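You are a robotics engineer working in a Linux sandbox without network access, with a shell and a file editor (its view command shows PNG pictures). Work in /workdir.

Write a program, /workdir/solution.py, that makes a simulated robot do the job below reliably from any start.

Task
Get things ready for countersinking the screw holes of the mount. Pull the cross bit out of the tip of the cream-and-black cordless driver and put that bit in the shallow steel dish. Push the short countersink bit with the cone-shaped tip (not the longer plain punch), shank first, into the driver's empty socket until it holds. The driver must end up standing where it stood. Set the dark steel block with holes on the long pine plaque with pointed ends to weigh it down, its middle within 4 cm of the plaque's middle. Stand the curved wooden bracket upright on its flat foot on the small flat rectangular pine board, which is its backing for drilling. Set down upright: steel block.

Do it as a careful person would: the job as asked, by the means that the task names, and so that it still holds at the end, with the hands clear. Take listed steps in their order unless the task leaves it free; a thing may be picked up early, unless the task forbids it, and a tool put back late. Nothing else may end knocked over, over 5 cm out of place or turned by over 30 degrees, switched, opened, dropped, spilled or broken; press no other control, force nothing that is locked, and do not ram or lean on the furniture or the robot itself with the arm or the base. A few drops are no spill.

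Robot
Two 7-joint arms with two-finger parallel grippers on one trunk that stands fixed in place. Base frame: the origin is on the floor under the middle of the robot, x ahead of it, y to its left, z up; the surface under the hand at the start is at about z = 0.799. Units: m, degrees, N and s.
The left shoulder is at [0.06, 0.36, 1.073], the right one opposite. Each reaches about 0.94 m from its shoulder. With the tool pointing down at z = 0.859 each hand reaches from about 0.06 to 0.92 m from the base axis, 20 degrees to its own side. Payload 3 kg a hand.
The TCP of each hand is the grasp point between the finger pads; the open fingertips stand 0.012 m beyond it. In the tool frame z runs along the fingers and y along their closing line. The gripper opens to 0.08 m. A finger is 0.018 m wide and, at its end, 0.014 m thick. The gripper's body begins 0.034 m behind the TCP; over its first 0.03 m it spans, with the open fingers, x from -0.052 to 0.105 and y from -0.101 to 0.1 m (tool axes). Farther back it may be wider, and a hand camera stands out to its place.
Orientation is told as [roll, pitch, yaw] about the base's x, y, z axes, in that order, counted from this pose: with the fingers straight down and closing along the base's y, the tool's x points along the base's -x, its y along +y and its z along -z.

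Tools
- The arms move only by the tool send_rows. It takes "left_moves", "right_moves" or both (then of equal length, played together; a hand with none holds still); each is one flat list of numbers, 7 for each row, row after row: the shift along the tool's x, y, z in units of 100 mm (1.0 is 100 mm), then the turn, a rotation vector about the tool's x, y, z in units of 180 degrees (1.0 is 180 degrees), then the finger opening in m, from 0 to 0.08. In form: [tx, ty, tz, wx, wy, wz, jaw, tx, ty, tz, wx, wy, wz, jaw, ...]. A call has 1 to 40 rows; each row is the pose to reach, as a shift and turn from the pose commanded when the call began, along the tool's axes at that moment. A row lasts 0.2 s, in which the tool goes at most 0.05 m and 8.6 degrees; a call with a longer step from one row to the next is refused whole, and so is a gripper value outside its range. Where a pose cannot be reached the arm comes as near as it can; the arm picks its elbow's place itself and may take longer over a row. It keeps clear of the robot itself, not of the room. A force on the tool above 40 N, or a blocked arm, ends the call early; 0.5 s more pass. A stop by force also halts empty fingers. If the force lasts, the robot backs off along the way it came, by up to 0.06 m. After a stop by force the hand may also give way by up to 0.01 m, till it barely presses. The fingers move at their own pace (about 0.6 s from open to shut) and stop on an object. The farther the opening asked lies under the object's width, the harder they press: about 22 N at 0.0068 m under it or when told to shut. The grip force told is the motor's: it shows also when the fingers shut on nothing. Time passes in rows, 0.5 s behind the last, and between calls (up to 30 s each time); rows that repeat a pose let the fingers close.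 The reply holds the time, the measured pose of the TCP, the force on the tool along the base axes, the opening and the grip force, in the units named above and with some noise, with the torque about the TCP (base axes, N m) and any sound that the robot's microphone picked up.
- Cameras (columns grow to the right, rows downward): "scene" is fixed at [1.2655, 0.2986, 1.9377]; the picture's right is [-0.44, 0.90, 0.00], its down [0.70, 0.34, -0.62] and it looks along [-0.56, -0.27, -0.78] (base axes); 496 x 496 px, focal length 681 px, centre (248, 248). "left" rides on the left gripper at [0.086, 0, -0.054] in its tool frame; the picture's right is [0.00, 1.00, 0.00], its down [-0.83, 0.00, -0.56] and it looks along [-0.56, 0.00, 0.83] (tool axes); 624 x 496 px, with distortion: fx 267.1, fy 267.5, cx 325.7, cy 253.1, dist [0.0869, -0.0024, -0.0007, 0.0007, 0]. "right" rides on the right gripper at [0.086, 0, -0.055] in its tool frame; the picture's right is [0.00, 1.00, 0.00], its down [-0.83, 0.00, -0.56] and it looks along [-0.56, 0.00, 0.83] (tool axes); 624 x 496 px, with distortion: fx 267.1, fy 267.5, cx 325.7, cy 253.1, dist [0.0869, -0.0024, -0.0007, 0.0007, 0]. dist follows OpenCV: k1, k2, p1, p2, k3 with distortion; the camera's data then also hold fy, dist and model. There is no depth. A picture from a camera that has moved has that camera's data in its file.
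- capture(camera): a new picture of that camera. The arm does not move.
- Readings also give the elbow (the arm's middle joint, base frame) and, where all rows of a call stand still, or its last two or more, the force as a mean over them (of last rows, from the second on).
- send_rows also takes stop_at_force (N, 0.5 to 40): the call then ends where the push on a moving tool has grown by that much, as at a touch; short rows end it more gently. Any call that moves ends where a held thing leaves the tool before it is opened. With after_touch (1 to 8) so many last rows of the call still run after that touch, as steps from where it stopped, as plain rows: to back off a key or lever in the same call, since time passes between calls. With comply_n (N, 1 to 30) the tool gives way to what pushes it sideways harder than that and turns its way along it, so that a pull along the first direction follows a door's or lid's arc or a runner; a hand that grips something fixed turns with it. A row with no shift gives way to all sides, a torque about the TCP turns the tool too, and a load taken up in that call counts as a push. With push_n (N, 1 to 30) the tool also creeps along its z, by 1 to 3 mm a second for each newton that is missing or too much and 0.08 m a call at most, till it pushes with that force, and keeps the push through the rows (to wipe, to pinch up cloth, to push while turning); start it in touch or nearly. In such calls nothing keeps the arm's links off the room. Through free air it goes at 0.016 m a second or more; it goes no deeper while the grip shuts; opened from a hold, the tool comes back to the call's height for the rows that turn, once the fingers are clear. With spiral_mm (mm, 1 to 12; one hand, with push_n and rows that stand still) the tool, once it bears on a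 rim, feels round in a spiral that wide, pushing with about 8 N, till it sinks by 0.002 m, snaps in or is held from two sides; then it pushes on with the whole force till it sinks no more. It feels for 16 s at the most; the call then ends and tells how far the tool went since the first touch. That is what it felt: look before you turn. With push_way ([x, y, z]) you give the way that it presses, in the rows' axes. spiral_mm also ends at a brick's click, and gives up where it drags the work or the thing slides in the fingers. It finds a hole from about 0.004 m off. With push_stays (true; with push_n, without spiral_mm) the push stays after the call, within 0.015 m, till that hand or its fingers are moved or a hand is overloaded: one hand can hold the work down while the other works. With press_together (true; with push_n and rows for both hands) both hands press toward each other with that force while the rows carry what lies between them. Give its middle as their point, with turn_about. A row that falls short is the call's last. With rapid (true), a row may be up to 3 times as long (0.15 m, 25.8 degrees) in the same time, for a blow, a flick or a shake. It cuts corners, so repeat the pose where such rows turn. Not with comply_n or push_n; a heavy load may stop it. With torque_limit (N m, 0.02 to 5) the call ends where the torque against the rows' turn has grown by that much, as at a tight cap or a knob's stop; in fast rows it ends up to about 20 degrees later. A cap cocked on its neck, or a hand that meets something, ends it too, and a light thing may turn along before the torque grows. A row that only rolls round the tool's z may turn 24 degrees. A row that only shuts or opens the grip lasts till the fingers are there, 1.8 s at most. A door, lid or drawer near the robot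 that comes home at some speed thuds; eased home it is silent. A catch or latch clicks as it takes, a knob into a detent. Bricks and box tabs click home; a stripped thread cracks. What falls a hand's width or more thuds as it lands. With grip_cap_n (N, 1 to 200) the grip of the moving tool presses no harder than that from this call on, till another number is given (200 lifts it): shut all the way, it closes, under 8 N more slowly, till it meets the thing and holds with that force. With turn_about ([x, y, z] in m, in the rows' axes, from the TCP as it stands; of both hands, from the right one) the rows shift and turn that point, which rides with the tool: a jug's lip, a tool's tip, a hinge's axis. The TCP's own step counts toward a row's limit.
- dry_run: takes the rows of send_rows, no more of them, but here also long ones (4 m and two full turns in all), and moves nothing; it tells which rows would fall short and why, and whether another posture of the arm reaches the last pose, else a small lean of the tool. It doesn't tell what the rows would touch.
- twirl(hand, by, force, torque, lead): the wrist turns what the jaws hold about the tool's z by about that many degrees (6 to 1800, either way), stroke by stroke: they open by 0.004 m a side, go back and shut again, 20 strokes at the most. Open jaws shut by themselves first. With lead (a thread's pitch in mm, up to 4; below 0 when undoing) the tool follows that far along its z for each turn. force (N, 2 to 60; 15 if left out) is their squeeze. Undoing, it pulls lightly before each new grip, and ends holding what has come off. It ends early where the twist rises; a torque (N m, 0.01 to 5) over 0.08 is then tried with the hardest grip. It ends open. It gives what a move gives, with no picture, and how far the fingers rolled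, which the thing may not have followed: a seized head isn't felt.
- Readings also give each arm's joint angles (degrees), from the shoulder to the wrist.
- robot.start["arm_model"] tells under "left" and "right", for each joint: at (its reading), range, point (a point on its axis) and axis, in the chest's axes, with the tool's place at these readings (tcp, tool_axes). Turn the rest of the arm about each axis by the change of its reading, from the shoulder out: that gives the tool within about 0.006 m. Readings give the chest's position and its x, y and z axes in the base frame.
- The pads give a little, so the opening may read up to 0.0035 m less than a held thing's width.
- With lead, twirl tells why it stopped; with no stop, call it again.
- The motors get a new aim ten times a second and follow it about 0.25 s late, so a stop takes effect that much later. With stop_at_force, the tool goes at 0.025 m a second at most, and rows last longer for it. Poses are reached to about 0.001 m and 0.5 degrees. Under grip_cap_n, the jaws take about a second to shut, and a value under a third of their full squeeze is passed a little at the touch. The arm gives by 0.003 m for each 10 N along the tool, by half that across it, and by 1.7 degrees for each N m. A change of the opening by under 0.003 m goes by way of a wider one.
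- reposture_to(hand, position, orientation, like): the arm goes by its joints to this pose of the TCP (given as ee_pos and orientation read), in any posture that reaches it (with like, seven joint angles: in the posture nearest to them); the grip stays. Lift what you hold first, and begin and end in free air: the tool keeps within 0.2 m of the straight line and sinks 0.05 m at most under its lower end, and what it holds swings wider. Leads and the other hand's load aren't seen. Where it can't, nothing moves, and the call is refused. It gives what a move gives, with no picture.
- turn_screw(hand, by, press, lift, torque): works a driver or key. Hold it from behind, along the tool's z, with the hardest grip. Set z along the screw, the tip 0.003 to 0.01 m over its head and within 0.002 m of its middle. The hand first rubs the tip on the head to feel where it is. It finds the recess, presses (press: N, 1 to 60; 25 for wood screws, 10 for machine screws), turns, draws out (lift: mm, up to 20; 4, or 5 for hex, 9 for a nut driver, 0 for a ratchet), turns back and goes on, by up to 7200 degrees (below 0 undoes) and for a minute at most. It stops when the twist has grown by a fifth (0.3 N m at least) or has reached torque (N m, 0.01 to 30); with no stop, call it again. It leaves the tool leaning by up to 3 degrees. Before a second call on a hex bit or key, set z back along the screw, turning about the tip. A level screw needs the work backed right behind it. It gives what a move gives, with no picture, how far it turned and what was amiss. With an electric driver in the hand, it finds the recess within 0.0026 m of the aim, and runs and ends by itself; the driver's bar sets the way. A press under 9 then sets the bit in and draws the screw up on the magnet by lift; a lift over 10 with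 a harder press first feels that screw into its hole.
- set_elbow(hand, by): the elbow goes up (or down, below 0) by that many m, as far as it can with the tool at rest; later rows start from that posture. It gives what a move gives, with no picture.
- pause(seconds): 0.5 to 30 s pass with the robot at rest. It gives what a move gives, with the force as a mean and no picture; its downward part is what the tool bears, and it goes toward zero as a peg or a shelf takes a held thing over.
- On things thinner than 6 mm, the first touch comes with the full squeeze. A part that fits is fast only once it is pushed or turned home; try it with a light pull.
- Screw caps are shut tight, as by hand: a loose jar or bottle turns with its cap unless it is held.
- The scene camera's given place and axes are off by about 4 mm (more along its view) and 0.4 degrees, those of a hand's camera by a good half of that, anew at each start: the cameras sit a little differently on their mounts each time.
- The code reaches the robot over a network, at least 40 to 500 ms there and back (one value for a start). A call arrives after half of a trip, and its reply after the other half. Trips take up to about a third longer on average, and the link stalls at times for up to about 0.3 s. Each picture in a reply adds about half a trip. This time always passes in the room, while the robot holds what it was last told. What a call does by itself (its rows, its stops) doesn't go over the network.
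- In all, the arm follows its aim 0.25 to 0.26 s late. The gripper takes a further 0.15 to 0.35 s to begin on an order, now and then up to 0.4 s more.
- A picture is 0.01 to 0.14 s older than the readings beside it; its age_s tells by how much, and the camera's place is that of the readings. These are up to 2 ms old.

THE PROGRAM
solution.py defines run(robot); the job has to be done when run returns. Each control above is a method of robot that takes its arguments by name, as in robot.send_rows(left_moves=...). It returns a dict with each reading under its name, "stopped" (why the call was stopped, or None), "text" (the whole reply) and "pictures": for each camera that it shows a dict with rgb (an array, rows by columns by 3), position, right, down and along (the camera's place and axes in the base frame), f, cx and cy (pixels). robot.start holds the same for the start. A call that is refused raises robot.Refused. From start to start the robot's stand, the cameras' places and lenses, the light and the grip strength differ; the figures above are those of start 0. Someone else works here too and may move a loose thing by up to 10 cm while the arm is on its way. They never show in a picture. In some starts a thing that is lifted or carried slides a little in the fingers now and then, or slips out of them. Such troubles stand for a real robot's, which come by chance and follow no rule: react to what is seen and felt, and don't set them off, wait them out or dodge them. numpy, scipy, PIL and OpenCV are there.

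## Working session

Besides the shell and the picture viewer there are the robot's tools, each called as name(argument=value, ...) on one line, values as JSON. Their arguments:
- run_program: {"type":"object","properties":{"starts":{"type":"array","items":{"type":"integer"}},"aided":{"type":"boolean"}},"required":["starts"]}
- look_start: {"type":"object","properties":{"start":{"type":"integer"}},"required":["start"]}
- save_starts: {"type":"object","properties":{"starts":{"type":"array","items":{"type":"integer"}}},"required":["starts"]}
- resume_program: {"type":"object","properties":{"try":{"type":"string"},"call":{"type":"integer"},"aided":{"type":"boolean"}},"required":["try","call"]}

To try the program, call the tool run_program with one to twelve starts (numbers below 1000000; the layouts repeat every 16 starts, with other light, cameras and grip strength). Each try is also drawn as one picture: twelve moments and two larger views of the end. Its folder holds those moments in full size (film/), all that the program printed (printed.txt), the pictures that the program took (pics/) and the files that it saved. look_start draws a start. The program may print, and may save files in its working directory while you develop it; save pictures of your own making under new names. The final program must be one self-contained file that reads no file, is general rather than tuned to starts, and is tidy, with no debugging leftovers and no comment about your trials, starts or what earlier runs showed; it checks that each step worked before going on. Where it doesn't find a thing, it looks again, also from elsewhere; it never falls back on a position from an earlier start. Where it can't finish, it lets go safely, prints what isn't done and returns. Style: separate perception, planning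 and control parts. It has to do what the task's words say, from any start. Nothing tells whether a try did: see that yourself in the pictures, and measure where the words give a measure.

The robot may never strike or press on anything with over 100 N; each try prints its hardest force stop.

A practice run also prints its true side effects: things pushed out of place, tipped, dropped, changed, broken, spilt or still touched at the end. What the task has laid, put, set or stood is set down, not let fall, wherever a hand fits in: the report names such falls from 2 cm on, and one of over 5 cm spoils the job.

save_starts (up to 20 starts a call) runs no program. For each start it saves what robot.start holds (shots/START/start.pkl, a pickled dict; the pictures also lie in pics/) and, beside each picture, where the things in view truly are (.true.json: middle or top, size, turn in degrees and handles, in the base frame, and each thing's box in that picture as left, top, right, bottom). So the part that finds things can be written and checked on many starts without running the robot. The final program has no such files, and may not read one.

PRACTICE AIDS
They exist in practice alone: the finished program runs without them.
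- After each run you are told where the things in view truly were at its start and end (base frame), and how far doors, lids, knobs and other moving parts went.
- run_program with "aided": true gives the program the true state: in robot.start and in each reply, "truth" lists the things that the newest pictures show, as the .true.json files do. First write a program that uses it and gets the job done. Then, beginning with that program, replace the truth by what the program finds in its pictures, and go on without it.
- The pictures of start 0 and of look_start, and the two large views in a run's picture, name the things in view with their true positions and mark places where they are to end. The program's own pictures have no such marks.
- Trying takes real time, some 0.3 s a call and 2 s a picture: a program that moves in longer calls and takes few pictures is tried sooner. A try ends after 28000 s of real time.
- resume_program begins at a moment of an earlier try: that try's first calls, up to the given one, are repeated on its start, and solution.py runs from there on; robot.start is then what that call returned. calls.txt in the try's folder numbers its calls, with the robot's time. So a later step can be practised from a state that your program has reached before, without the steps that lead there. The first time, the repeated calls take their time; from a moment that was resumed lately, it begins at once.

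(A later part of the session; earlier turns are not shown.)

```bash
cd /workdir; cat src/g_job.py
```

```text
# ======================================================================================================================
# The job
# ======================================================================================================================

ROUNDS = 6
BIT_WIDTH = 0.0064
LOW_HOLD = 0.103
CAMERA_HEIGHT = SOCKET_HEIGHT + 0.023
PULL_HEIGHT = SOCKET_HEIGHT + 0.014
GRIP_POINTS = {BLOCK: np.array([0, 0, 0.043]), BRACKET: np.array([0.005, 0, 0.058])}
PARKING, OVERVIEW = np.array([0.40, 0.46, 1.18]), np.array([0.47, 0.15, 1.18])
STATIONS = grid((0.45, 0.66), (0.14, 0.36, -0.08), (1.12,))


@dataclass
class Load:
    """A thing in a hand: spheres round it in the tool's axes, and where it can be put down, with the tool's pose."""
    spheres: np.ndarray
    home: Sighting
    pose: tuple


class Job:
    """Each step returns True once it has seen that its goal holds; till then, each call does a round of work."""

    def __init__(self, robot):
        link = Link(robot)
        self.left, self.right = Arm(link, "left"), Arm(link, "right")
        self.first_views = [arm.view(robot.start["pictures"][arm.side]) for arm in (self.left, self.right)]
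        self.scene, self.loads, self.lost_bits = Scene(), {}, {}
        self.cross_bit_out = self.countersink_entered = False

    def run(self):
        steps = {"put the cross bit in the dish": self.stow_cross_bit,
                 "push the countersink bit into the socket": self.fit_countersink,
                 "set the steel block on the plaque": lambda: self.set_on(BLOCK, PLAQUE, 0.025),
                 "stand the bracket on the board": lambda: self.set_on(BRACKET, BOARD, 0.017)}
        undone = [name for name, step in steps.items() if not self.accomplish(name, step)]
        print(f"Not done: {'; '.join(undone)}." if undone else "The job is done.")

    def accomplish(self, name, step):
        done, troubled, self.lost_bits = False, True, {}
        for _ in range(ROUNDS):
            try:
                if troubled:
                    self.survey()
                    for arm in list(self.lost_bits):
                        self.lay_flat(arm)
                done, troubled = step(), False
            except Failure as trouble:
                print(f"Trouble while trying to {name}: {trouble}.")
                troubled = True
            if done or troubled:
                self.clear_hands()
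            if done:
                break
        return done

    # ---- Getting about -----------------------------------------------------------------------------------------------

    def obstacles(self, *exempt):
        held = [load.home.kind for load in self.loads.values()]
        return [thing for kind, thing in self.scene.things.items() if kind not in (*exempt, *held)]

    def roomiest(self, arm, poses, opening, *exempt):
        """The first of the poses with ample room, or else the one with the most."""
        rooms = [room(arm.model, pose, opening, self.obstacles(*exempt)) for pose in poses]
        if not rooms or max(rooms) < -0.005:
            raise Failure(f"the {arm.side} hand has no room to work there")
        return poses[int(np.argmax(rooms))]

    def travel(self, arm, position, axes):
        """Go up, across and down to a pose, no higher than the things on the way ask for."""
        if is_level(axes) != is_level(arm.axes) or arm.model.solve(position, axes, arm.joints) is None:
            arm.rise(TRAVEL_Z)
            arm.swing(arm.model.within_reach(np.r_[position[:2], max(position[2], TRAVEL_Z)], axes), axes)
        else:
            spheres, pace = hand_spheres(arm.opening), 0.035
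            if arm in self.loads:
                spheres, pace = np.r_[spheres, self.loads[arm].spheres], 0.025
            height = cruise_height(arm.aim, (position, axes), spheres, self.obstacles())
            arm.rise(height)
            arm.move(arm.model.within_reach(np.r_[position[:2], height], axes), axes, pace)
        if np.linalg.norm(arm.aim[0] - position) > 0.001:
            arm.move(position, axes)

    def park(self, arm):
        """Let go, draw the hand out from among the things and leave the bench to the other arm."""
        position = PARKING * (1, arm.model.sign, 1)
        if np.linalg.norm(arm.position - position) < 0.02:
            return
        arm.open(arm.jaw or min(arm.opening + 0.016, OPEN))
        if is_level(arm.axes) and arm.position[2] < TRAVEL_Z - 0.02:
            arm.open()
            arm.shift(-0.08 * arm.axes[:, 2])
        arm.rise(TRAVEL_Z)
        arm.open()
        arm.swing(position, downward(0))

    def clear_hands(self):
        """Put down whatever is still carried, let go of the driver and park both arms."""
        for arm in sorted((self.left, self.right), key=lambda arm: -arm.position[2]):
            for action in (self.put_back, self.park):
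                try:
                    action(arm)
                except Failure as trouble:
                    print(f"Trouble while clearing the hands: {trouble}.")

    def put_back(self, arm):
        """Put down what the hand still carries; what it has lost will be sought below it."""
        load = self.loads.get(arm)
        if load is None:
            return
        kind = load.home.kind
        try:
            if arm.held_width:
                arm.shift(0.03 * UP, 0.005)
                self.put_down(arm, *load.pose)
                self.scene.things[kind] = load.home
        finally:
            if self.loads.pop(arm, None):
                self.scene.things[kind] = Sighting(kind, np.r_[arm.position[:2], kind.floor], load.home.yaw)
                if kind in (CROSS_BIT, COUNTERSINK):
                    self.lost_bits[arm] = load

    def put_down(self, arm, position, axes):
        """Carry the load to where the tool would be at this pose, lower it till it is borne, and let go."""
        self.travel(arm, position + 0.02 * UP, axes)
        if not arm.touch(-0.035 * UP, 2.5):
            raise Failure(f"nothing bore the {self.loads[arm].home.kind.name} where it was to go")
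        arm.open(arm.opening + 0.016)
        del self.loads[arm]
        arm.shift(0.05 * UP, 0.012)

    # ---- Looking -----------------------------------------------------------------------------------------------------

    def survey(self):
        """Look over the bench with both hands and bring the places of the larger things up to date."""
        views, self.first_views = self.first_views, []
        for arm in (self.left, self.right):
            self.travel(arm, OVERVIEW * (1, arm.model.sign, 1), downward(0))
            views.append(arm.look())
            self.park(arm)
        for kind in (PLAQUE, BOARD, DRIVER, DISH, BLOCK, BRACKET):
            self.scene.update(kind, views)

    def inspect(self, arm, guess):
        """Two close views from above of where a thing should be."""
        kind, views = guess.kind, []
        height = guess.top + max(0.09, 0.55 * max(kind.size))
        for offset in ((-0.035, 0.04), (0.025, -0.04)):
            spot = np.r_[guess.place[:2] + np.multiply(offset, (1, arm.model.sign)), height]
            spots = [arm.model.within_reach(spot + lift * UP, downward(0)) for lift in (0, 0.05, 0.12, 0.25)]
            poses = [(spot, downward(yaw)) for spot in spots for yaw in (0, 45, -45)]
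            self.travel(arm, *self.roomiest(arm, poses, arm.opening))
            views.append(arm.look())
        return views

    def guesses(self, kind, arm):
        """Where a thing may be: where it was last seen, then wherever it seems to show from stations over the bench."""
        tried = [self.scene.things[kind]] if kind in self.scene.things else []
        yield from tried
        for station in sorted(STATIONS * (1, arm.model.sign, 1), key=tried[0].distance if tried else lambda _: 0):
            self.travel(arm, station, downward(0))
            for guess in self.scene.sightings(kind, [arm.look()])[:3]:
                is_new = all(earlier.distance(guess.place) > 0.05 for earlier in tried)
                if is_new and arm.model.sign * guess.place[1] > -0.28:
                    tried.append(guess)
                    yield guess

    def locate(self, kind, arm):
        """Find a thing and make sure of it from close by."""
        for guess in self.guesses(kind, arm):
            for _ in range(2):
                found = self.scene.recognise(kind, self.inspect(arm, guess), guess.place)
                if found is None:
                    break
                if found.distance(guess.place) < 0.05:
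                    return found
                guess = found
        raise Failure(f"the {kind.name} is nowhere to be seen")

    def confirm(self, thing, views):
        """The thing as the last views before a grasp show it; it must still be about where it was."""
        found = self.scene.recognise(thing.kind, views, thing.place, 0.06)
        if found is None or not found.agrees_with(thing):
            raise Failure(f"the {thing.kind.name} is no longer where it was")
        return replace(found, yaw=thing.yaw + wrap(found.yaw - thing.yaw, 180))

    # ---- Taking hold -------------------------------------------------------------------------------------------------

    def reach_over(self, arm, thing, grip, yaws, jaw):
        """Bring the open fingers over a point of a thing, with one of the yaws against its own, and look again."""
        def pose(yaw):
            return thing.place + thing.axes @ grip, downward(thing.yaw + yaw)

        position, axes = self.roomiest(arm, [pose(yaw) for yaw in yaws], jaw, thing.kind)
        yaw = azimuth_of(-axes[:, 0]) - thing.yaw
        arm.open(jaw)
        self.travel(arm, np.r_[position[:2], thing.top + 0.045] - 0.015 * axes[:, 0], axes)
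        thing = self.confirm(thing, [arm.look()])
        position, axes = pose(yaw)
        arm.move(np.r_[position[:2], thing.top + 0.025], axes)
        return thing, position, axes

    def take(self, arm, thing, width, tolerance):
        if not arm.grasp(width, tolerance):
            raise Failure(f"the fingers did not close on the {thing.kind.name}")
        self.loads[arm] = Load(thing_spheres(thing, *arm.pose), thing, arm.pose)
        arm.shift(0.02 * UP, 0.008)

    def pick_bit(self, arm, bit, yaws):
        """Take a lying bit off the bench; returns the bit's middle in the tool's axes."""
        bit, position, axes = self.reach_over(arm, bit, np.array([0.008, 0, FINGERTIP]), yaws, 0.024)
        arm.approach(position + 0.007 * UP, axes)
        if not arm.touch(-0.016 * UP, 2):
            raise Failure(f"the fingers found no bench under the {bit.kind.name}")
        middle = (bit.place - arm.position) @ arm.axes * (1, 0, 0) + (0, 0, FINGERTIP - BIT_WIDTH / 2)
        self.take(arm, bit, BIT_WIDTH, 0.0015)
        return middle

    def lay_flat(self, arm):
        """If the bit that this hand lost has landed on its end, take it with a leaning hand and lay it down."""
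        lost = self.lost_bits[arm]
        guess = self.scene.things[lost.home.kind]
        bit = self.scene.recognise(BIT_ON_END, self.inspect(arm, guess), guess.place, 0.05)
        if bit:
            self.scene.things[lost.home.kind] = self.scene.things.pop(BIT_ON_END)
            poses = [(bit.place + 0.04 * UP, downward(180 - arm.model.sign * azimuth, 60))
                     for azimuth in (60, 75, 45, 90, 30, 105, 15, 120, 0, -15, -30)]
            position, axes = self.roomiest(arm, poses, 0.03, lost.home.kind)
            arm.open(0.03)
            self.travel(arm, position - 0.07 * axes[:, 2], axes)
            arm.approach(position, axes)
            self.take(arm, bit, BIT_WIDTH, 0.002)
            self.loads[arm] = replace(lost, spheres=self.loads[arm].spheres)
            arm.shift(-0.05 * axes[:, 2])
            self.put_back(arm)
        del self.lost_bits[arm]
        self.park(arm)

    def hold_driver(self, arm, height, azimuths):
        """Steady the driver from the side, without shifting it; returns the azimuth of the fingers."""
        driver = self.scene.things[DRIVER]
        poses = [(driver.place + height * UP, level(azimuth)) for azimuth in azimuths]
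        axes = self.roomiest(arm, poses, OPEN, DRIVER)[1]
        arm.open()
        self.travel(arm, np.r_[(driver.place - 0.14 * axes[:, 2])[:2], TRAVEL_Z - 0.05], axes)
        views = [arm.look()]
        driver = self.scene.recognise(DRIVER, views, driver.place) or self.locate(DRIVER, arm)
        buttons = button_azimuth(views, driver) if height > LOW_HOLD else None
        azimuths = [azimuth for azimuth in azimuths if spares_buttons(azimuth, buttons)]
        poses = [(driver.place + height * UP, level(azimuth)) for azimuth in azimuths]
        axes = self.roomiest(arm, poses, OPEN, DRIVER)[1]
        self.travel(arm, driver.place + (height + 0.03) * UP - 0.11 * axes[:, 2], axes)
        views = [arm.look()]
        driver = self.confirm(driver, views)
        arm.move(driver.place + height * UP - 0.05 * axes[:, 2], axes)
        driver = self.confirm(driver, views + [arm.look()])
        arm.approach(driver.place + height * UP, axes)
        if not arm.grasp(0.039, 0.005):
            raise Failure("the fingers did not close on the driver")
        return azimuth_of(axes[:, 2])

    # ---- The cross bit -----------------------------------------------------------------------------------------------

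    def stow_cross_bit(self):
        dish = self.locate(DISH, self.right)
        if not self.cross_bit_out:
            middle = self.pull_cross_bit(dish)
        elif bit_in_dish([self.right.look()], dish) or bit_in_dish(self.inspect(self.right, dish), dish):
            self.scene.things.pop(CROSS_BIT, None)
            return True
        else:
            middle = self.pick_bit(self.right, self.locate(CROSS_BIT, self.right), (180, 0))
        self.travel(self.right, *self.over_dish(dish, middle, 0.12))
        dish = self.scene.recognise(DISH, [self.right.look()], dish.place) or self.locate(DISH, self.right)
        self.put_down(self.right, *self.over_dish(dish, middle))
        self.scene.things[CROSS_BIT] = Sighting(CROSS_BIT, dish.place, 0)
        return False

    def over_dish(self, dish, middle, height=0.0):
        """A pose that puts the middle of the held bit over that of the dish."""
        floor = dish.place + (0.003 + FINGERTIP) * UP
        frames = [downward(yaw) for yaw in (0, 20, -20, 40, -40, 65, -65, 90)]
        poses = [(floor - axes @ middle * (1, 1, 0), axes) for axes in frames]
        position, axes = self.roomiest(self.right, poses, 0.025, DISH, CROSS_BIT)
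        return position + height * UP, axes

    def pull_cross_bit(self, dish):
        """One hand steadies the driver, the other draws the bit out; returns the bit's middle in the tool's axes."""
        holder, puller = self.left, self.right
        self.park(puller)
        if DRIVER not in self.scene.things:
            self.locate(DRIVER, puller)
        self.hold_driver(holder, LOW_HOLD, (-70, -80, -60, -90, -100))
        driver = self.scene.things[DRIVER]
        poses = [(driver.place + PULL_HEIGHT * UP, level(azimuth)) for azimuth in (60, 75, 90, 45)]
        position, axes = self.roomiest(puller, poses, 0.03, DRIVER)
        puller.open(0.03)
        self.travel(puller, position - 0.07 * axes[:, 2], axes)
        rim, fit = socket_rim([puller.look()], driver.place + SOCKET_HEIGHT * UP)
        grip = np.r_[rim[:2], position[2]] if fit > 0.3 else position
        middle = np.array([SOCKET_HEIGHT + 0.007 - PULL_HEIGHT, 0, 0.0065])
        puller.approach(grip - middle[2] * axes[:, 2], axes)
        self.scene.things[CROSS_BIT] = Sighting(CROSS_BIT, driver.place, 0)
        if not puller.grasp(BIT_WIDTH, 0.002):
            self.cross_bit_out = puller.opening < 0.002
            raise Failure("the fingers did not close on the cross bit")
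        spheres = np.array([(*(middle + (x, 0, 0)), 0.004) for x in (-0.025, 0, 0.025)])
        self.loads[puller] = Load(spheres, Sighting(CROSS_BIT, dish.place, 0), self.over_dish(dish, middle))
        puller.shift(0.035 * UP, 0.004)
        self.cross_bit_out = True
        puller.shift(-0.06 * axes[:, 2])
        self.park(holder)
        return middle

    # ---- The countersink bit -----------------------------------------------------------------------------------------

    def fit_countersink(self):
        if not self.cross_bit_out:
            raise Failure("the socket is not empty")
        inserter, holder = self.left, self.right
        if self.countersink_entered:
            rim, azimuths = self.hold_socket()
            self.countersink_entered = socket_is_filled(holder.look(), rim)
            if not self.countersink_entered:
                raise Failure("the countersink bit is not in the socket")
            self.regrip(rim, level(azimuths[0]))
        else:
            self.park(holder)
            bit = self.locate(COUNTERSINK, inserter)
            rim, azimuths = self.hold_socket()
            middle = self.pick_bit(inserter, bit, (180,))
            self.insert(rim, middle + (SHANK_PROFILE[0, 0], 0, 0), azimuths)
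        self.seat(rim)
        inserter.open(0.03)
        inserter.shift(-0.06 * inserter.axes[:, 2], 0.015)
        self.countersink_entered = socket_is_filled(holder.look(), rim)
        if not self.countersink_entered:
            raise Failure("the countersink bit did not stay in the socket")
        return True

    def hold_socket(self):
        """Steady the driver with a camera on its socket; returns the rim and the azimuths left to the other hand."""
        height = np.clip(CAMERA_HEIGHT - self.right.mount[0], 0.143, 0.155)
        azimuth = self.hold_driver(self.right, height, (70, 80, 60, 90, 50, 100, 40, 30))
        rim, fit = socket_rim([self.right.look()], self.scene.things[DRIVER].place + SOCKET_HEIGHT * UP)
        if fit < 0.3:
            raise Failure("the socket does not show")
        return rim, [other for other in (-90, -70, -110, -80, -100, -60) if abs(wrap(other - azimuth)) > 120
                     and self.left.model.posture(rim + 0.02 * UP, level(other)) is not None]

    def measure_shank(self, rim, end, axes):
        """Show the held bit to the other hand's camera from three places; returns its end and its lean in the hand."""
        inserter, holder, views, poses = self.left, self.right, [], []
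        for side in (-0.018, 0.018, 0):
            inserter.move(rim + 0.01 * UP + side * holder.axes[:, 1] - axes @ end, axes, 0.012, stop_at_force=4)
            views.append(holder.look())
            poses.append(inserter.pose)
        end, lean, fit = shank_in_hand(views, poses, end)
        if fit < 0.25:
            raise Failure("the countersink bit does not show in the hand")
        return end, lean

    def insert(self, rim, end, azimuths):
        """Get the shank into the socket's mouth: the hand feels for it, at one turn of the hexagon after another."""
        inserter = self.left
        if not azimuths:
            raise Failure("the socket is out of the left hand's reach")
        axes = level(azimuths[0])
        self.travel(inserter, rim + 0.06 * UP - axes @ end - 0.05 * axes[:, 2], axes)
        inserter.move(rim + 0.04 * UP - axes @ end, axes)
        end, lean = self.measure_shank(rim, end, axes)
        self.countersink_entered = True

        def pose(azimuth, height):
            frame = level(azimuth) @ turn((0, 1, 0), -lean * (abs(lean) > 6))
            return rim + height * UP - frame @ end, frame

        def height():
            return (inserter.position + inserter.axes @ end - rim)[2]

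        for azimuth in azimuths:
            inserter.move(*pose(azimuth, 0.004), pace=0.004)
            inserter.touch(-0.011 * UP, 2)
            inserter.push_down(10, 5, spiral_mm=3)
            if height() < -0.007:
                return
            inserter.touch(0.008 * UP, 20)
        self.countersink_entered = False
        raise Failure("the countersink bit did not go into the socket")

    def regrip(self, rim, axes):
        """Take the bit that stands in the socket anew, high enough to push it home."""
        inserter, position = self.left, rim + 0.018 * UP - 0.0088 * axes[:, 2]
        inserter.open(0.03)
        if np.linalg.norm(inserter.position - position) > 0.03:
            self.travel(inserter, position - 0.07 * axes[:, 2], axes)
        inserter.approach(position, axes)
        if not inserter.grasp(BIT_WIDTH, 0.002):
            raise Failure("the fingers did not close on the countersink bit")

    def seat(self, rim):
        """Push the bit home, try with a light pull that it holds, and press it down once more."""
        inserter = self.left
        self.loads.pop(inserter, None)
        self.scene.things.pop(COUNTERSINK, None)
        for force in (12, 16, 20):
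            inserter.push_down(force, 10)
            if inserter.is_anchored(2.5):
                inserter.touch(-0.005 * UP, 4)
                return
            self.regrip(rim, inserter.aim[1])
        raise Failure("the countersink bit does not hold in the socket")

    # ---- The block and the bracket -----------------------------------------------------------------------------------

    def set_on(self, kind, support_kind, tolerance):
        """Stand a thing on the middle of its support; it is turned along the support if it would overhang."""
        arm = self.left
        support, thing = self.locate(support_kind, arm), self.locate(kind, arm)
        if thing.place[2] > support.top - 0.005 and support.distance(thing.place) < tolerance:
            return True
        yaws = sorted((0, 180), key=lambda yaw: abs(wrap(thing.yaw + yaw)))
        thing, position, axes = self.reach_over(arm, thing, GRIP_POINTS[kind], yaws, kind.size[1] + 0.026)
        arm.approach(position, axes)
        self.take(arm, thing, kind.size[1], 0.004)
        foot = (thing.place - position) @ axes
        yaw = azimuth_of(-axes[:, 0])
        along = yaw + wrap(support.yaw - yaw, 180)
        yaws = [yaw] * (kind.size[0] < 0.7 * support_kind.size[1]) + [along, along - 180 * np.sign(along - yaw)]
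        poses = [(np.r_[support.place[:2], support.top] - downward(yaw) @ foot, downward(yaw)) for yaw in yaws]
        position, frame = self.roomiest(arm, poses, arm.opening + 0.016, support_kind)
        self.travel(arm, position + 0.025 * UP - 0.025 * frame[:, 0], frame)
        if not has_stayed(support, arm.look()):
            raise Failure(f"the {support_kind.name} is no longer where it was")
        self.put_down(arm, position, frame)
        turned = azimuth_of(frame[:, 0]) - azimuth_of(axes[:, 0])
        self.scene.things[kind] = Sighting(kind, position + frame @ foot, thing.yaw + turned, sure=True)
        return False


def run(robot):
    Job(robot).run()
```

```bash
cd /workdir; cat dv/tail.py dv/faults.py dv/lg.sh dv/ds.py dv/sub.py
```

```text
# ---------------------------------------------------------------- development tail
import time as _time, traceback as _tb, contextlib as _cl, pickle as _pk, functools as _ft
np.set_printoptions(precision=4, suppress=True, linewidth=250)
_NAMES = {PLAQUE: 'pine plaque', BOARD: 'pine blank', BLOCK: 'steel setup block', BRACKET: 'wooden bracket', DISH: 'steel dish', DRIVER: 'cordless driver', COUNTERSINK: 'countersink bit', CROSS_BIT: 'cross bit', BIT_IN_DISH: 'cross bit', BIT_ON_END: 'countersink bit'}
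_S = dict(n=0, truth={}, views=[], rec=[], t=0)
def _fmt(x):
    if isinstance(x, list) and x and isinstance(x[0], Sighting): x = [x[0]] + [y for y in x if y.distance(x[0].place) > 0.015 or abs(wrap(y.yaw - x[0].yaw, y.kind.shape.period or 360)) > 45][:2]
    if isinstance(x, Sighting):
        t = _S['truth'].get(_NAMES[x.kind]); e = ''
        if t: e = f" err {np.round((x.place[:2]-t['centre'][:2])*1000,1)}"
        return f"<{x.kind.name} {x.place} {x.yaw:.0f} s={x.score:.2f}{e}>"
    if isinstance(x, Kind): return x.name
    if isinstance(x, View): return f"V{getattr(x,'num','?')}"
    if isinstance(x, Arm): return x.side
    if isinstance(x, (Job, Scene)): return ''
    if isinstance(x, (list, tuple)): return '[' + ', '.join(_fmt(i) for i in x[:4]) + ']'
    if isinstance(x, np.ndarray) and x.ndim == 2: return 'R'
    if isinstance(x, float): return f'{x:.4g}'
    if callable(x): return ''
    return str(x)
def _trace(owner, name, before=False, rec=False, quiet=False):
    f = getattr(owner, name) if owner else globals()[name]
    def g(*a, **k):
        if before: print(f"[{_S['n']} {_S['t']}] > {name}", *[_fmt(x) for x in a])
        t = _time.time(); r = f(*a, **k)
        if not before and not (quiet and (name == 'confirm' or len(a) > 3 and a[3] is not None and len(a[2]) < 3)): print(f"[{_S['n']} {_S['t']}]   {name}", *[_fmt(x) for x in a], '->', _fmt(r), f'({_time.time()-t:.1f}s)')
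        if rec: _S['rec'].append((name, [_pack(x) for x in a], _pack(r), dict(_S['truth'])))
        return r
    setattr(owner, name, g) if owner else globals().__setitem__(name, g)
def _pack(x):
    if isinstance(x, Sighting): return ('S', x.kind.name, x.place, x.yaw, x.score)
    if isinstance(x, Kind): return ('K', x.name)
    if isinstance(x, View): return ('V', x.num)
    if isinstance(x, (Job, Scene, Arm)): return None
    if isinstance(x, (list, tuple)): return [_pack(i) for i in x]
    return x
_view = Arm.view
def _v(self, pic):
    v = _view(self, pic); v.num = f"{_S['n']:03d}_{self.side}"; _S['views'].append((v.num, v.origin, self.opening, self.pose)); return v
Arm.view = _v
_call = Link.call
def _c(self, name, **k):
    try: r = _call(self, name, **k)
    except Failure as e:
        print('      REFUSED', name, e, {a: b for a, b in k.items() if not a.endswith('moves')}); raise
    _S['n'] += 1; _S['t'] = r.get('time_s', _S['t'])
    for t in r.get('truth', []):
        if 'centre' in t: _S['truth'][t['name']] = t
    h = k.get('hand') or ('left' if 'left_moves' in k else 'right' if 'right_moves' in k else None)
    extra = [l for l in r['text'].split('\n') if l and not l.startswith(('left_', 'right_', 'time_s', 'chest', 'left joints', 'right joints', 'stopped'))] if name != 'capture' else []
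    if h:
        o = {a: b for a, b in k.items() if a in ('stop_at_force', 'push_n', 'spiral_mm')}
        print(f"      {_S['n']} {name[:4]} {h[0]} {r[h+'_ee_pos']} {r[h+'_orientation']} F{r[h+'_force']} o={r[h+'_opening']} q{np.round(r[h+'_joint angles']).astype(int).tolist()}", o or '', (r['stopped'] or '')[:130], extra or '')
    elif name == 'pause': print(f"      {_S['n']} pause L{r['left_ee_pos']} {r['left_mean force']} R{r['right_ee_pos']} {r['right_mean force']}", extra or '')
    return r
Link.call = _c
for _n in ('socket_rim', 'socket_is_filled', 'shank_in_hand', 'button_azimuth', 'bit_in_dish', 'has_stayed'): _trace(None, _n, rec=True)
_trace(Arm, 'is_anchored'); _trace(Scene, 'sightings', rec=True, quiet=True); _trace(Scene, 'recognise'); _trace(Job, 'confirm', rec=True, quiet=True)
for _n in ('survey', 'locate', 'pick_bit', 'hold_driver', 'pull_cross_bit', 'put_down', 'insert', 'seat', 'regrip', 'lay_flat', 'set_on', 'clear_hands', 'reach_over'): _trace(Job, _n, before=True)
_run = run
def run(robot):
    for t in robot.start.get('truth', []):
        if 'centre' in t: _S['truth'][t['name']] = t
    with open('log.txt', 'w') as f, _cl.redirect_stdout(f):
        try: _run(robot)
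        except Exception: _tb.print_exc(file=f)
    _pk.dump(dict(views=_S['views'], rec=_S['rec']), open('rec.pkl', 'wb'))
    out = [l.rstrip().split(': ', 1)[-1][:70] for l in open('log.txt') if l.startswith(('Trouble', 'Not done', 'The job', 'Traceback')) or 'Error' in l]
    print('; '.join(f'{out.count(l)}x {l}' for l in dict.fromkeys(out)))


# ---------------------------------------------------------------- fault injection (development only)
import os as _os, json as _json, re as _re
_F = dict(job=None, todo={}, count={})
_init = Job.__init__
def _i(self, robot):
    _init(self, robot); _F['job'] = self
    table = _json.load(open('/workdir/dv/faults.json'))
    m = _re.search(r'start(\d+)', _os.getcwd())
    if m: key = m[1]
    else:
        key = next(k for k in table if not _os.path.exists(f'/tmp/claim_{k}') and not _os.system(f'mkdir /tmp/claim_{k} 2>/dev/null'))
    _F['todo'] = dict(table.get(key, {})); print('FAULTS', _os.getcwd(), _F['todo'])
Job.__init__ = _i
_call2 = Link.call
def _c2(self, name, **k):
    job = _F['job']
    for arm, load in (job.loads.items() if job and name == 'send_rows' else ()):
        f, key = _F['todo'].get('drop ' + load.home.kind.name), arm.side + '_moves'; load.kind = load.home.kind
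        if f and key in k and arm.held_width:
            n = _F['count'][load.kind] = _F['count'].get(load.kind, 0) + 1
            if n == f[0]:
                del _F['todo']['drop ' + load.kind.name]
                rows = np.reshape(k[key], (-1, 7)).copy(); rows[int(f[1] * len(rows)):, 6] = arm.opening + 0.006
                print('INJECT drop', load.kind.name, arm.position, len(rows))
                _call2(self, name, **{**k, key: rows.ravel().tolist()})
                _call2(self, 'pause', seconds=0.5)
                return _call2(self, name, **{key: [0.0] * 14})
    return _call2(self, name, **k)
Link.call = _c2
_reach = Job.reach_over
def _r(self, arm, thing, grip, yaws, jaw):
    f = _F['todo'].pop('move ' + thing.kind.name, None)
    if f:
        print('INJECT move', thing.kind.name, f); old = thing; back = arm.aim
        if thing.kind is COUNTERSINK:
            self.pick_bit(arm, thing, yaws)
        else:
            t, p, a = _reach(self, arm, thing, grip, yaws, jaw); arm.approach(p, a); self.take(arm, t, thing.kind.size[1], 0.004)
        p, a = self.loads[arm].pose
        self.put_down(arm, p + np.array(f[:3]), turn(UP, f[3]) @ a)
        arm.rise(1.0); self.scene.things[thing.kind] = old; print('INJECTED')
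    return _reach(self, arm, thing, grip, yaws, jaw)
Job.reach_over = _r
_take = Job.take
def _t(self, arm, thing, *a):
    _take(self, arm, thing, *a)
_locate = Job.locate
def _l(self, kind, arm):
    f = _F['todo'].pop('before ' + kind.name, None)
    if f:
        t = self.scene.things[kind]; t.place = t.place + np.r_[f[:2], 0]; t.yaw += f[2]; print('INJECT before', kind.name, f)
    t = _locate(self, kind, arm)
    f = _F['todo'].pop('after ' + kind.name, None)
    if f:
        t.place = t.place + np.r_[f[:2], 0]; t.yaw += f[2]; print('INJECT after', kind.name, f)
    return t
Job.locate = _l
#!/bin/bash
# usage: lg.sh rundir pattern : summary lines only
grep -v '^      ' $1/log.txt | sed -e 's/\(s=[0-9.]* err \[[^]]*\]\)[^>]*>/\1>/g' -e 's/  */ /g' | cut -c1-${2:-200}
# dataset of views with truth
exec(open('/workdir/dv/rr.py').read())
import os
def all_runs(pat='019_*'): return [Run(d) for d in sorted(glob.glob('/workdir/runs/'+pat)) if os.path.exists(d+'/rec.pkl')]
def view_truth(r):
    out={}
    for name,a,res,t in r.rec:
        def walk(x):
            if isinstance(x,tuple) and x and isinstance(x[0],str) and x[0]=='V': out.setdefault(x[1],t)
            elif isinstance(x,list):
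                for i in x: walk(i)
        walk(a)
    return out
def sees(v,p,margin=25):
    l=v.local(p); u,w=v.pixels(l)
    return l[2]>0.03 and margin<u<624-margin and margin<w<496-margin and v.clear[int(w),int(u)]>0
def sub(p,*pairs):
    p='/workdir/'+(p if '/' in p else 'src/'+p); s=open(p).read()
    for a,b in pairs:
        assert s.count(a)==1,(p,a,s.count(a)); s=s.replace(a,b)
    open(p,'w').write(s)
def cut(p,start,end,new):
    p='/workdir/'+(p if '/' in p else 'src/'+p); s=open(p).read(); assert s.count(start)==1,(start,s.count(start))
    a=s.index(start); b=s.index(end,a+1) if end else len(s); open(p,'w').write(s[:a]+new+s[b:])
```

```bash
cd /workdir; bash dv/lg.sh runs/024_start63 220 | sed -n '/set_on/,$p' | grep -v 'sightings' | head -120; grep -n 'force\b.*stop\|40 N\|over 40\|blocked' runs/024_start63/log.txt | cut -c1-420 | tail; cat runs/024_start63/printed.txt | tail; ls runs/024_start63
```

```text
[250 403.0] > set_on steel block pine plaque 0.025
[250 403.0] > locate pine plaque left
[257 415.0] recognise pine plaque [V254_left, V257_left] [0.5377 0.0521 0.802 ] -> <pine plaque [0.5379 0.0513 0.802 ] 93 s=0.77 err [-0.1 2.3]> (0.6s)
[257 415.0] > locate steel block left
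[264 424.6] recognise steel block [V261_left, V264_left] [0.6002 0.218 0.802 ] -> <steel block [0.6014 0.2179 0.802 ] 125 s=0.69 err [-0.6 -0.1]> (0.6s)
[264 424.6] > reach_over left <steel block [0.6014 0.2179 0.802 ] 125 s=0.69 err [-0.6 -0.1]> [0. 0. 0.043] [180, 0] 0.0514
[269 431.0] recognise steel block [V269_left] [0.6014 0.2179 0.802 ] 0.06 -> <steel block [0.6017 0.2186 0.802 ] 125 s=0.58 err [-0.3 0.6]> (0.2s)
[277 441.0] has_stayed <pine plaque [0.5379 0.0513 0.802 ] 93 s=0.77 err [-0.1 2.3]> V277_left -> True (0.1s)
[277 441.0] > put_down left [0.5379 0.0513 0.864 ] R
[282 449.2] > set_on steel block pine plaque 0.025
[282 449.2] > locate pine plaque left
[289 456.7] recognise pine plaque [V286_left, V289_left] [0.5379 0.0513 0.802 ] -> <pine plaque [0.5381 0.0515 0.802 ] 93 s=0.75 err [0.1 2.5]> (0.6s)
[289 456.7] > locate steel block left
[296 465.2] recognise steel block [V293_left, V296_left] [0.5379 0.0513 0.821 ] -> <steel block [0.5375 0.0509 0.821 ] 125 s=0.72 err [-1.5 -0.1]> (0.6s)
[296 465.2] > clear_hands 
[300 472.3] > survey 
[308 484.3] > set_on wooden bracket pine board 0.017
[308 484.3] > locate pine board left
[315 495.7] recognise pine board [V312_left, V315_left] [0.3986 0.1508 0.802 ] -> <pine board [0.3995 0.1499 0.802 ] 90 s=0.88 err [-0.5 -0.1]> (0.5s)
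[315 495.7] > locate wooden bracket left
[322 503.4] recognise wooden bracket [V319_left, V322_left] [0.6818 0.2178 0.802 ] -> <wooden bracket [0.6816 0.2171 0.802 ] 11 s=0.80 err [-1.4 0.1]> (1.7s)
[322 503.4] > reach_over left <wooden bracket [0.6816 0.2171 0.802 ] 11 s=0.80 err [-1.4 0.1]> [0.005 0. 0.058] [0, 180] 0.0448
[327 509.8] recognise wooden bracket [V327_left] [0.6816 0.2171 0.802 ] 0.06 -> <wooden bracket [0.6815 0.2173 0.802 ] 11 s=0.84 err [-1.5 0.3]> (0.4s)
INJECT drop wooden bracket [0.6862 0.2187 0.9029] 12
Trouble while trying to stand the bracket on the board: the left hand lost what it held.
[335 522.8] > clear_hands 
[342 534.8] > survey 
[350 546.6] > set_on wooden bracket pine board 0.017
[350 546.6] > locate pine board left
[359 561.0] recognise pine board [V354_left, V359_left] [0.3995 0.1499 0.802 ] -> <pine board [0.3995 0.1498 0.802 ] 90 s=0.86 err [-0.5 -0.2]> (0.6s)
[359 561.0] > locate wooden bracket left
[366 569.6] recognise wooden bracket [V363_left, V366_left] [0.397 0.1904 0.821 ] -> None (2.7s)
[386 600.9] recognise wooden bracket [V383_left, V386_left] [ 0.3311 -0.1635 0.802 ] -> None (1.9s)
[393 612.8] recognise wooden bracket [V390_left, V393_left] [ 0.7123 -0.2035 0.802 ] -> None (1.6s)
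[407 635.8] recognise wooden bracket [V404_left, V407_left] [0.7869 0.0192 0.802 ] -> None (1.8s)
Trouble while trying to stand the bracket on the board: the wooden bracket is nowhere to be seen.
[407 635.8] > clear_hands 
[414 647.6] > survey 
[422 659.7] > set_on wooden bracket pine board 0.017
[422 659.7] > locate pine board left
[431 674.3] recognise pine board [V426_left, V431_left] [0.3995 0.1498 0.802 ] -> <pine board [0.3996 0.1499 0.802 ] 90 s=0.84 err [-0.4 -0.1]> (0.6s)
[431 674.3] > locate wooden bracket left
[438 682.0] recognise wooden bracket [V435_left, V438_left] [0.397 0.1904 0.821 ] -> None (2.5s)
[458 714.0] recognise wooden bracket [V455_left, V458_left] [ 0.331 -0.166 0.802] -> None (2.0s)
[472 739.3] recognise wooden bracket [V469_left, V472_left] [0.7873 0.0192 0.802 ] -> None (1.6s)
Trouble while trying to stand the bracket on the board: the wooden bracket is nowhere to be seen.
[472 739.3] > clear_hands 
[479 750.6] > survey 
[487 763.4] > set_on wooden bracket pine board 0.017
[487 763.4] > locate pine board left
[496 776.9] recognise pine board [V491_left, V496_left] [0.3996 0.1499 0.802 ] -> <pine board [0.3995 0.1498 0.802 ] 90 s=0.85 err [-0.5 -0.2]> (0.8s)
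[496 776.9] > locate wooden bracket left
[503 785.8] recognise wooden bracket [V500_left, V503_left] [0.397 0.1904 0.821 ] -> None (2.3s)
[515 803.8] recognise wooden bracket [V511_left, V515_left] [0.3885 0.3348 0.802 ] -> None (2.0s)
[532 833.5] recognise wooden bracket [V529_left, V532_left] [ 0.331 -0.1661 0.802 ] -> None (2.2s)
[539 847.8] recognise wooden bracket [V536_left, V539_left] [ 0.7704 -0.2237 0.802 ] -> None (1.9s)
[545 856.0] recognise wooden bracket [V542_left, V545_left] [ 0.712 -0.2019 0.802 ] -> None (2.0s)
[559 883.0] recognise wooden bracket [V556_left, V559_left] [0.7862 0.0188 0.802 ] -> None (2.3s)
Trouble while trying to stand the bracket on the board: the wooden bracket is nowhere to be seen.
[559 883.0] > clear_hands 
[566 897.1] > survey 
[574 909.8] > set_on wooden bracket pine board 0.017
[574 909.8] > locate pine board left
[583 926.2] recognise pine board [V578_left, V583_left] [0.3995 0.1498 0.802 ] -> <pine board [0.3995 0.1496 0.802 ] 90 s=0.85 err [-0.5 -0.4]> (0.6s)
[583 926.2] > locate wooden bracket left
[590 934.2] recognise wooden bracket [V587_left, V590_left] [0.397 0.1904 0.821 ] -> None (3.3s)
[610 970.5] recognise wooden bracket [V607_left, V610_left] [ 0.3305 -0.1638 0.802 ] -> None (2.5s)
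[624 998.0] recognise wooden bracket [V621_left, V624_left] [0.7891 0.0191 0.802 ] -> None (2.1s)
Trouble while trying to stand the bracket on the board: the wooden bracket is nowhere to be seen.
[624 998.0] > clear_hands 
[631 1011.0] > survey 
[639 1024.4] > set_on wooden bracket pine board 0.017
[639 1024.4] > locate pine board left
[648 1039.1] recognise pine board [V643_left, V648_left] [0.3995 0.1496 0.802 ] -> <pine board [0.3998 0.1496 0.802 ] 90 s=0.85 err [-0.2 -0.4]> (0.8s)
[648 1039.1] > locate wooden bracket left
[655 1047.5] recognise wooden bracket [V652_left, V655_left] [0.397 0.1904 0.821 ] -> None (3.4s)
[675 1083.6] recognise wooden bracket [V672_left, V675_left] [ 0.3309 -0.1637 0.802 ] -> None (3.3s)
[689 1111.3] recognise wooden bracket [V686_left, V689_left] [0.7858 0.019 0.802 ] -> None (1.9s)
Trouble while trying to stand the bracket on the board: the wooden bracket is nowhere to be seen.
[689 1111.3] > clear_hands 
Not done: stand the bracket on the board.
712:      685 pause L[0.7514, 0.0587, 0.965] [0.08, -0.02, 0.16] R[0.4005, -0.4594, 1.1798] [-0.17, 0.05, -0.09] ['stops so far: 1, the hardest at 40 N']
713:      687 send l [0.7653, 0.0023, 0.9643] [0.1, 0.0, 0.0] F[0.7, 0.0, -0.5] o=0.0797 q[20, 58, 15, 45, -13, 78, 31]   ['stops so far: 1, the hardest at 40 N']
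714:      688 pause L[0.7654, 0.002, 0.9642] [0.25, 0.0, 0.0] R[0.4005, -0.4592, 1.1799] [0.05, 0.1, 0.24] ['stops so far: 1, the hardest at 40 N']
718:      690 send l [0.7576, 0.0062, 1.0257] [0.0, -0.1, -0.1] F[0.2, 0.4, 1.0] o=0.0797 q[20, 54, 15, 43, -12, 84, 30]   ['stops so far: 1, the hardest at 40 N']
719:      691 send l [0.7388, 0.0153, 1.0843] [0.0, -0.1, 0.0] F[-0.2, 0.1, 0.1] o=0.0797 q[19, 47, 16, 47, -11, 87, 31]   ['stops so far: 1, the hardest at 40 N']
720:      692 send l [0.7218, 0.0241, 1.145] [0.0, -0.1, -0.1] F[-1.0, 0.2, 0.2] o=0.0797 q[20, 44, 16, 44, -11, 93, 30]   ['stops so far: 1, the hardest at 40 N']
721:      693 send l [0.7128, 0.0286, 1.1507] [0.0, -0.1, -0.1] F[-0.3, -0.5, -0.2] o=0.0797 q[18, 39, 16, 50, -10, 91, 31]   ['stops so far: 1, the hardest at 40 N']
722:      694 repo l [0.6085, 0.1722, 1.1603] [8.5, 11.7, -5.4] F[0.1, -0.3, 0.9] o=0.0797 q[8, 13, 14, 87, -8, 94, 17]   ['stops so far: 1, the hardest at 40 N']
723:      695 repo l [0.5042, 0.3163, 1.1696] [6.0, 12.5, -5.4] F[-0.2, 0.1, 0.8] o=0.0797 q[0, -12, 7, 116, -4, 89, 2]   ['stops so far: 1, the hardest at 40 N']
724:      696 repo l [0.3999, 0.4601, 1.1793] [-0.2, -0.1, 0.1] F[0.0, -0.5, -0.2] o=0.0797 q[-7, -38, -7, 138, -4, 80, -12]   ['stops so far: 1, the hardest at 40 N']
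1x the countersink bit is no longer where it was.; 1x the left hand lost what it held.; 5x the wooden bracket is nowhere to be seen.; 1x stand the bracket on the board.
calls.txt
film
film.png
log.txt
pics
printed.txt
rec.pkl
solution.py
```

```bash
cd /workdir; n=$(grep -n 'stops so far' runs/024_start63/log.txt | head -1 | cut -d: -f1); sed -n "$((n-14)),$((n+8))p" runs/024_start63/log.txt | cut -c1-400
```

```text
      51 repo l [0.5484, 0.0918, 1.1604] [-47.9, 13.7, 28.0] F[-0.1, -0.2, 0.2] o=0.0794 q[-29, -19, 45, 129, 71, 56, 13]   
      52 repo l [0.4745, 0.2761, 1.1705] [-22.8, 0.1, 12.0] F[-1.0, 0.4, 0.0] o=0.0794 q[-18, -30, 17, 135, 32, 73, 0]   
      53 repo l [0.3998, 0.4596, 1.1802] [-0.2, 0.0, 0.0] F[-0.7, 0.4, -0.8] o=0.0794 q[-8, -38, -7, 138, -4, 80, -12]   
      54 send r [0.6168, -0.2282, 1.1493] [-78.3, 89.8, 161.8] F[-0.1, 0.2, 0.0] o=0.0059 q[-42, -7, 38, 136, 111, 73, 48]   
      55 repo r [0.6155, -0.2625, 1.1494] [49.6, 50.9, -49.9] F[0.0, 0.1, -1.0] o=0.0059 q[-29, -4, 23, 124, 74, 71, 32]   
      56 repo r [0.6143, -0.2962, 1.1499] [31.2, 15.0, -30.8] F[0.3, -0.5, 0.2] o=0.0059 q[-28, -3, 24, 114, 38, 71, 17]   
      57 repo r [0.6127, -0.33, 1.1497] [0.0, 0.2, 0.0] F[0.5, 0.3, -0.8] o=0.0059 q[-24, -2, 27, 108, 1, 73, 3]   
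      58 send r [0.6146, -0.3303, 0.9335] [0.0, 0.1, -0.1] F[0.1, 0.4, 1.0] o=0.0059 q[-21, 13, 24, 125, -8, 44, 8]   
      59 pause L[0.3996, 0.4598, 1.1801] [-0.09, 0.14, 0.12] R[0.6146, -0.3306, 0.9334] [-0.15, 0.11, -0.05] 
[60 116.4]   recognise  steel dish [V060_right] [ 0.6197 -0.3299  0.799 ] -> <steel dish [ 0.6194 -0.3296  0.799 ] 0 s=0.77 err [-0.6  0.4]> (0.2s)
[60 116.4] > put_down  right [ 0.6124 -0.3296  0.814 ] R
      61 send r [0.6146, -0.3305, 0.9334] [0.0, 0.2, -0.1] F[-0.3, 0.0, -0.1] o=0.0059 q[-21, 13, 24, 125, -8, 44, 8]   
      62 send r [0.6136, -0.3292, 0.8344] [0.0, 0.1, -0.1] F[-0.5, 0.2, 0.5] o=0.0059 q[-19, 25, 21, 126, -17, 32, 15]   
      63 send r [0.6123, -0.3293, 0.8152] [0.0, 0.2, -0.1] F[-0.2, 0.1, -0.3] o=0.0059 q[-18, 28, 20, 126, -18, 30, 16] {'stop_at_force': 2.5} stopped in row 12 (right hand): the force on the tool changed by as much as was asked; the commanded pose now lies on the row's li 
      64 send r [0.6114, -0.3301, 0.8152] [0.1, 0.1, -0.1] F[-0.6, 0.0, -0.1] o=0.0177 q[-18, 27, 20, 126, -18, 30, 16]  stopped in row 1 (right hand): the force on the tool passed its limit at 40 N (the readings are from after the stop); the commande ['stops so far: 1, the hardest at 40 N']
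      65 send r [0.6114, -0.3294, 0.8649] [0.1, 0.1, -0.1] F[0.6, -0.2, 0.3] o=0.0217 q[-20, 21, 23, 127, -14, 35, 13]   ['stops so far: 1, the hardest at 40 N']
[65 124.5] > locate  steel dish right
      66 send r [0.6119, -0.3296, 0.906] [0.1, 0.1, -0.1] F[0.0, -0.2, -0.9] o=0.0217 q[-22, 16, 25, 126, -10, 40, 10]   ['stops so far: 1, the hardest at 40 N']
      67 send r [0.5841, -0.3703, 0.9064] [0.1, 0.0, 0.0] F[0.0, -0.6, -0.1] o=0.0217 q[-25, 11, 24, 132, -7, 38, 4]   ['stops so far: 1, the hardest at 40 N']
      68 pause L[0.3999, 0.4602, 1.18] [-0.2, 0.07, -0.18] R[0.5841, -0.3705, 0.9067] [0.27, 0.08, 0.12] ['stops so far: 1, the hardest at 40 N']
      70 send r [0.6445, -0.2903, 0.9048] [0.0, 0.2, 44.9] F[0.0, 0.3, -0.5] o=0.0217 q[-22, 22, 30, 118, -16, 43, -27]   ['stops so far: 1, the hardest at 40 N']
      71 pause L[0.3999, 0.4601, 1.18] [-0.03, -0.19, -0.06] R[0.6445, -0.2906, 0.9049] [-0.08, -0.22, 0.25] ['stops so far: 1, the hardest at 40 N']
[72 131.3]   recognise  steel dish [V069_right, V072_right] [ 0.6194 -0.3296  0.799 ] -> <steel dish [ 0.6201 -0.3302  0.799 ] 0 s=0.60 err [ 0.1 -0.2]> (0.3s)
```

```bash
cd /workdir; bash dv/lg.sh runs/024_start61 220 | sed -n '/set_on wooden/,$p' | head -70
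```

```text
[334 521.6] > set_on wooden bracket pine board 0.017
[334 521.6] > locate pine board left
[341 533.5] recognise pine board [V338_left, V341_left] [0.398 0.151 0.802] -> <pine board [0.3994 0.1496 0.802 ] 90 s=0.85 err [-0.6 -0.4]> (0.5s)
[341 533.5] > locate wooden bracket left
[348 540.9] recognise wooden bracket [V345_left, V348_left] [0.6807 0.2178 0.802 ] -> <wooden bracket [0.6813 0.2172 0.802 ] 11 s=0.78 err [-1.7 0.2]> (1.8s)
[348 540.9] > reach_over left <wooden bracket [0.6813 0.2172 0.802 ] 11 s=0.78 err [-1.7 0.2]> [0.005 0. 0.058] [0, 180] 0.0448
[353 547.2] recognise wooden bracket [V353_left] [0.6813 0.2172 0.802 ] 0.06 -> <wooden bracket [0.6813 0.2173 0.802 ] 11 s=0.81 err [-1.7 0.3]> (0.4s)
INJECT drop wooden bracket [0.6864 0.2162 0.9046] 12
Trouble while trying to stand the bracket on the board: the left hand lost what it held.
[361 560.1] > clear_hands 
[368 571.2] > survey 
[376 583.2] > set_on wooden bracket pine board 0.017
[376 583.2] > locate pine board left
[385 596.4] recognise pine board [V380_left, V385_left] [0.3994 0.1496 0.802 ] -> <pine board [0.3995 0.1496 0.802 ] 90 s=0.82 err [-0.5 -0.4]> (0.6s)
[385 596.4] > locate wooden bracket left
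[392 603.9] recognise wooden bracket [V389_left, V392_left] [0.3967 0.1891 0.821 ] -> None (2.1s)
[396 609.2] sightings wooden bracket [V396_left] -> [<wooden bracket [0.632 0.229 0.802] -160 s=0.44 err [ 1. -14.]>, <wooden bracket [0.6202 0.2457 0.802 ] -125 s=0.32 err [-10.8 2.7]>] (1.9s)
[403 619.4] recognise wooden bracket [V400_left, V403_left] [0.632 0.229 0.802] -> <wooden bracket [0.6267 0.2402 0.802 ] -141 s=0.46 err [-4.3 -2.8]> (1.7s)
[403 619.4] > reach_over left <wooden bracket [0.6267 0.2402 0.802 ] -141 s=0.46 err [-4.3 -2.8]> [0.005 0. 0.058] [180, 0] 0.0448
[408 627.2] recognise wooden bracket [V408_left] [0.6267 0.2402 0.802 ] 0.06 -> <wooden bracket [0.628 0.2388 0.802 ] -143 s=0.52 err [-3. -4.2]> (0.5s)
[416 637.6] has_stayed <pine board [0.3995 0.1496 0.802 ] 90 s=0.82 err [-0.5 -0.4]> V416_left -> True (0.1s)
[416 637.6] > put_down left [0.3995 0.1446 0.879 ] R
[421 644.9] > set_on wooden bracket pine board 0.017
[421 644.9] > locate pine board left
[429 653.4] recognise pine board [V425_left, V429_left] [0.3995 0.1496 0.802 ] -> <pine board [0.3993 0.1495 0.802 ] 90 s=0.70 err [-0.7 -0.5]> (0.6s)
[429 653.4] > locate wooden bracket left
[436 659.7] recognise wooden bracket [V433_left, V436_left] [0.3995 0.1496 0.821 ] -> None (2.3s)
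[440 665.2] sightings wooden bracket [V440_left] -> [] (1.4s)
[443 669.7] sightings wooden bracket [V443_left] -> [] (1.0s)
[446 675.0] sightings wooden bracket [V446_left] -> [<wooden bracket [ 0.3296 -0.1977 0.802 ] -90 s=0.29 err [ -69.4 -353.7]>] (1.7s)
[453 683.6] recognise wooden bracket [V450_left, V453_left] [ 0.3296 -0.1977 0.802 ] -> None (1.9s)
[457 691.6] sightings wooden bracket [V457_left] -> [] (1.5s)
[460 696.1] sightings wooden bracket [V460_left] -> [] (1.1s)
[463 701.5] sightings wooden bracket [V463_left] -> [<wooden bracket [0.7868 0.0177 0.802 ] 91 s=0.33 err [ 387.8 -138.3]>] (2.0s)
[470 710.8] recognise wooden bracket [V467_left, V470_left] [0.7868 0.0177 0.802 ] -> None (1.8s)
Trouble while trying to stand the bracket on the board: the wooden bracket is nowhere to be seen.
[470 710.8] > clear_hands 
[478 723.0] > survey 
[486 734.4] > set_on wooden bracket pine board 0.017
[486 734.4] > locate pine board left
[495 747.7] recognise pine board [V490_left, V495_left] [0.3993 0.1495 0.802 ] -> <pine board [0.3998 0.1503 0.802 ] 91 s=0.58 err [-0.2 0.3]> (0.8s)
[495 747.7] > locate wooden bracket left
[502 755.2] recognise wooden bracket [V499_left, V502_left] [0.3995 0.1496 0.821 ] -> None (2.9s)
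[506 761.0] sightings wooden bracket [V506_left] -> [] (1.7s)
[509 765.8] sightings wooden bracket [V509_left] -> [] (1.5s)
[512 771.6] sightings wooden bracket [V512_left] -> [<wooden bracket [ 0.3299 -0.1642 0.802 ] -89 s=0.31 err [ -69.1 -320.2]>, <wooden bracket [ 0.3298 -0.1954 0.802 ] -89 s=0.29 err [ -69.2 -351.4]>] (1.9s)
[519 780.7] recognise wooden bracket [V516_left, V519_left] [ 0.3299 -0.1642 0.802 ] -> None (2.2s)
[523 789.0] sightings wooden bracket [V523_left] -> [] (1.8s)
[526 793.7] sightings wooden bracket [V526_left] -> [] (1.1s)
[529 799.1] sightings wooden bracket [V529_left] -> [<wooden bracket [0.7869 0.0175 0.802 ] 89 s=0.30 err [ 387.9 -138.5]>] (1.7s)
[536 808.3] recognise wooden bracket [V533_left, V536_left] [0.7869 0.0175 0.802 ] -> None (1.8s)
Trouble while trying to stand the bracket on the board: the wooden bracket is nowhere to be seen.
[536 808.3] > clear_hands 
[543 819.1] > survey 
[551 831.8] > set_on wooden bracket pine board 0.017
[551 831.8] > locate pine board left
[560 847.5] recognise pine board [V555_left, V560_left] [0.3998 0.1503 0.802 ] -> <pine board [0.3996 0.1504 0.802 ] 90 s=0.58 err [-0.4 0.4]> (0.9s)
[560 847.5] > locate wooden bracket left
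[567 855.4] recognise wooden bracket [V564_left, V567_left] [0.3995 0.1496 0.821 ] -> None (2.6s)
[571 862.2] sightings wooden bracket [V571_left] -> [] (2.6s)
[574 868.0] sightings wooden bracket [V574_left] -> [] (1.6s)
[577 873.9] sightings wooden bracket [V577_left] -> [<wooden bracket [ 0.33 -0.1955 0.802 ] -90 s=0.29 err [ -69. -351.5]>] (2.7s)
[584 884.4] recognise wooden bracket [V581_left, V584_left] [ 0.33 -0.1955 0.802 ] -> None (2.6s)
[588 893.8] sightings wooden bracket [V588_left] -> [] (1.8s)
[591 898.6] sightings wooden bracket [V591_left] -> [] (1.2s)
[594 904.2] sightings wooden bracket [V594_left] -> [<wooden bracket [0.7858 0.018 0.802 ] 91 s=0.30 err [ 386.8 -138. ]>] (2.3s)
[601 914.3] recognise wooden bracket [V598_left, V601_left] [0.7858 0.018 0.802 ] -> None (2.2s)
Trouble while trying to stand the bracket on the board: the wooden bracket is nowhere to be seen.
[601 914.3] > clear_hands 
[608 925.7] > survey 
```

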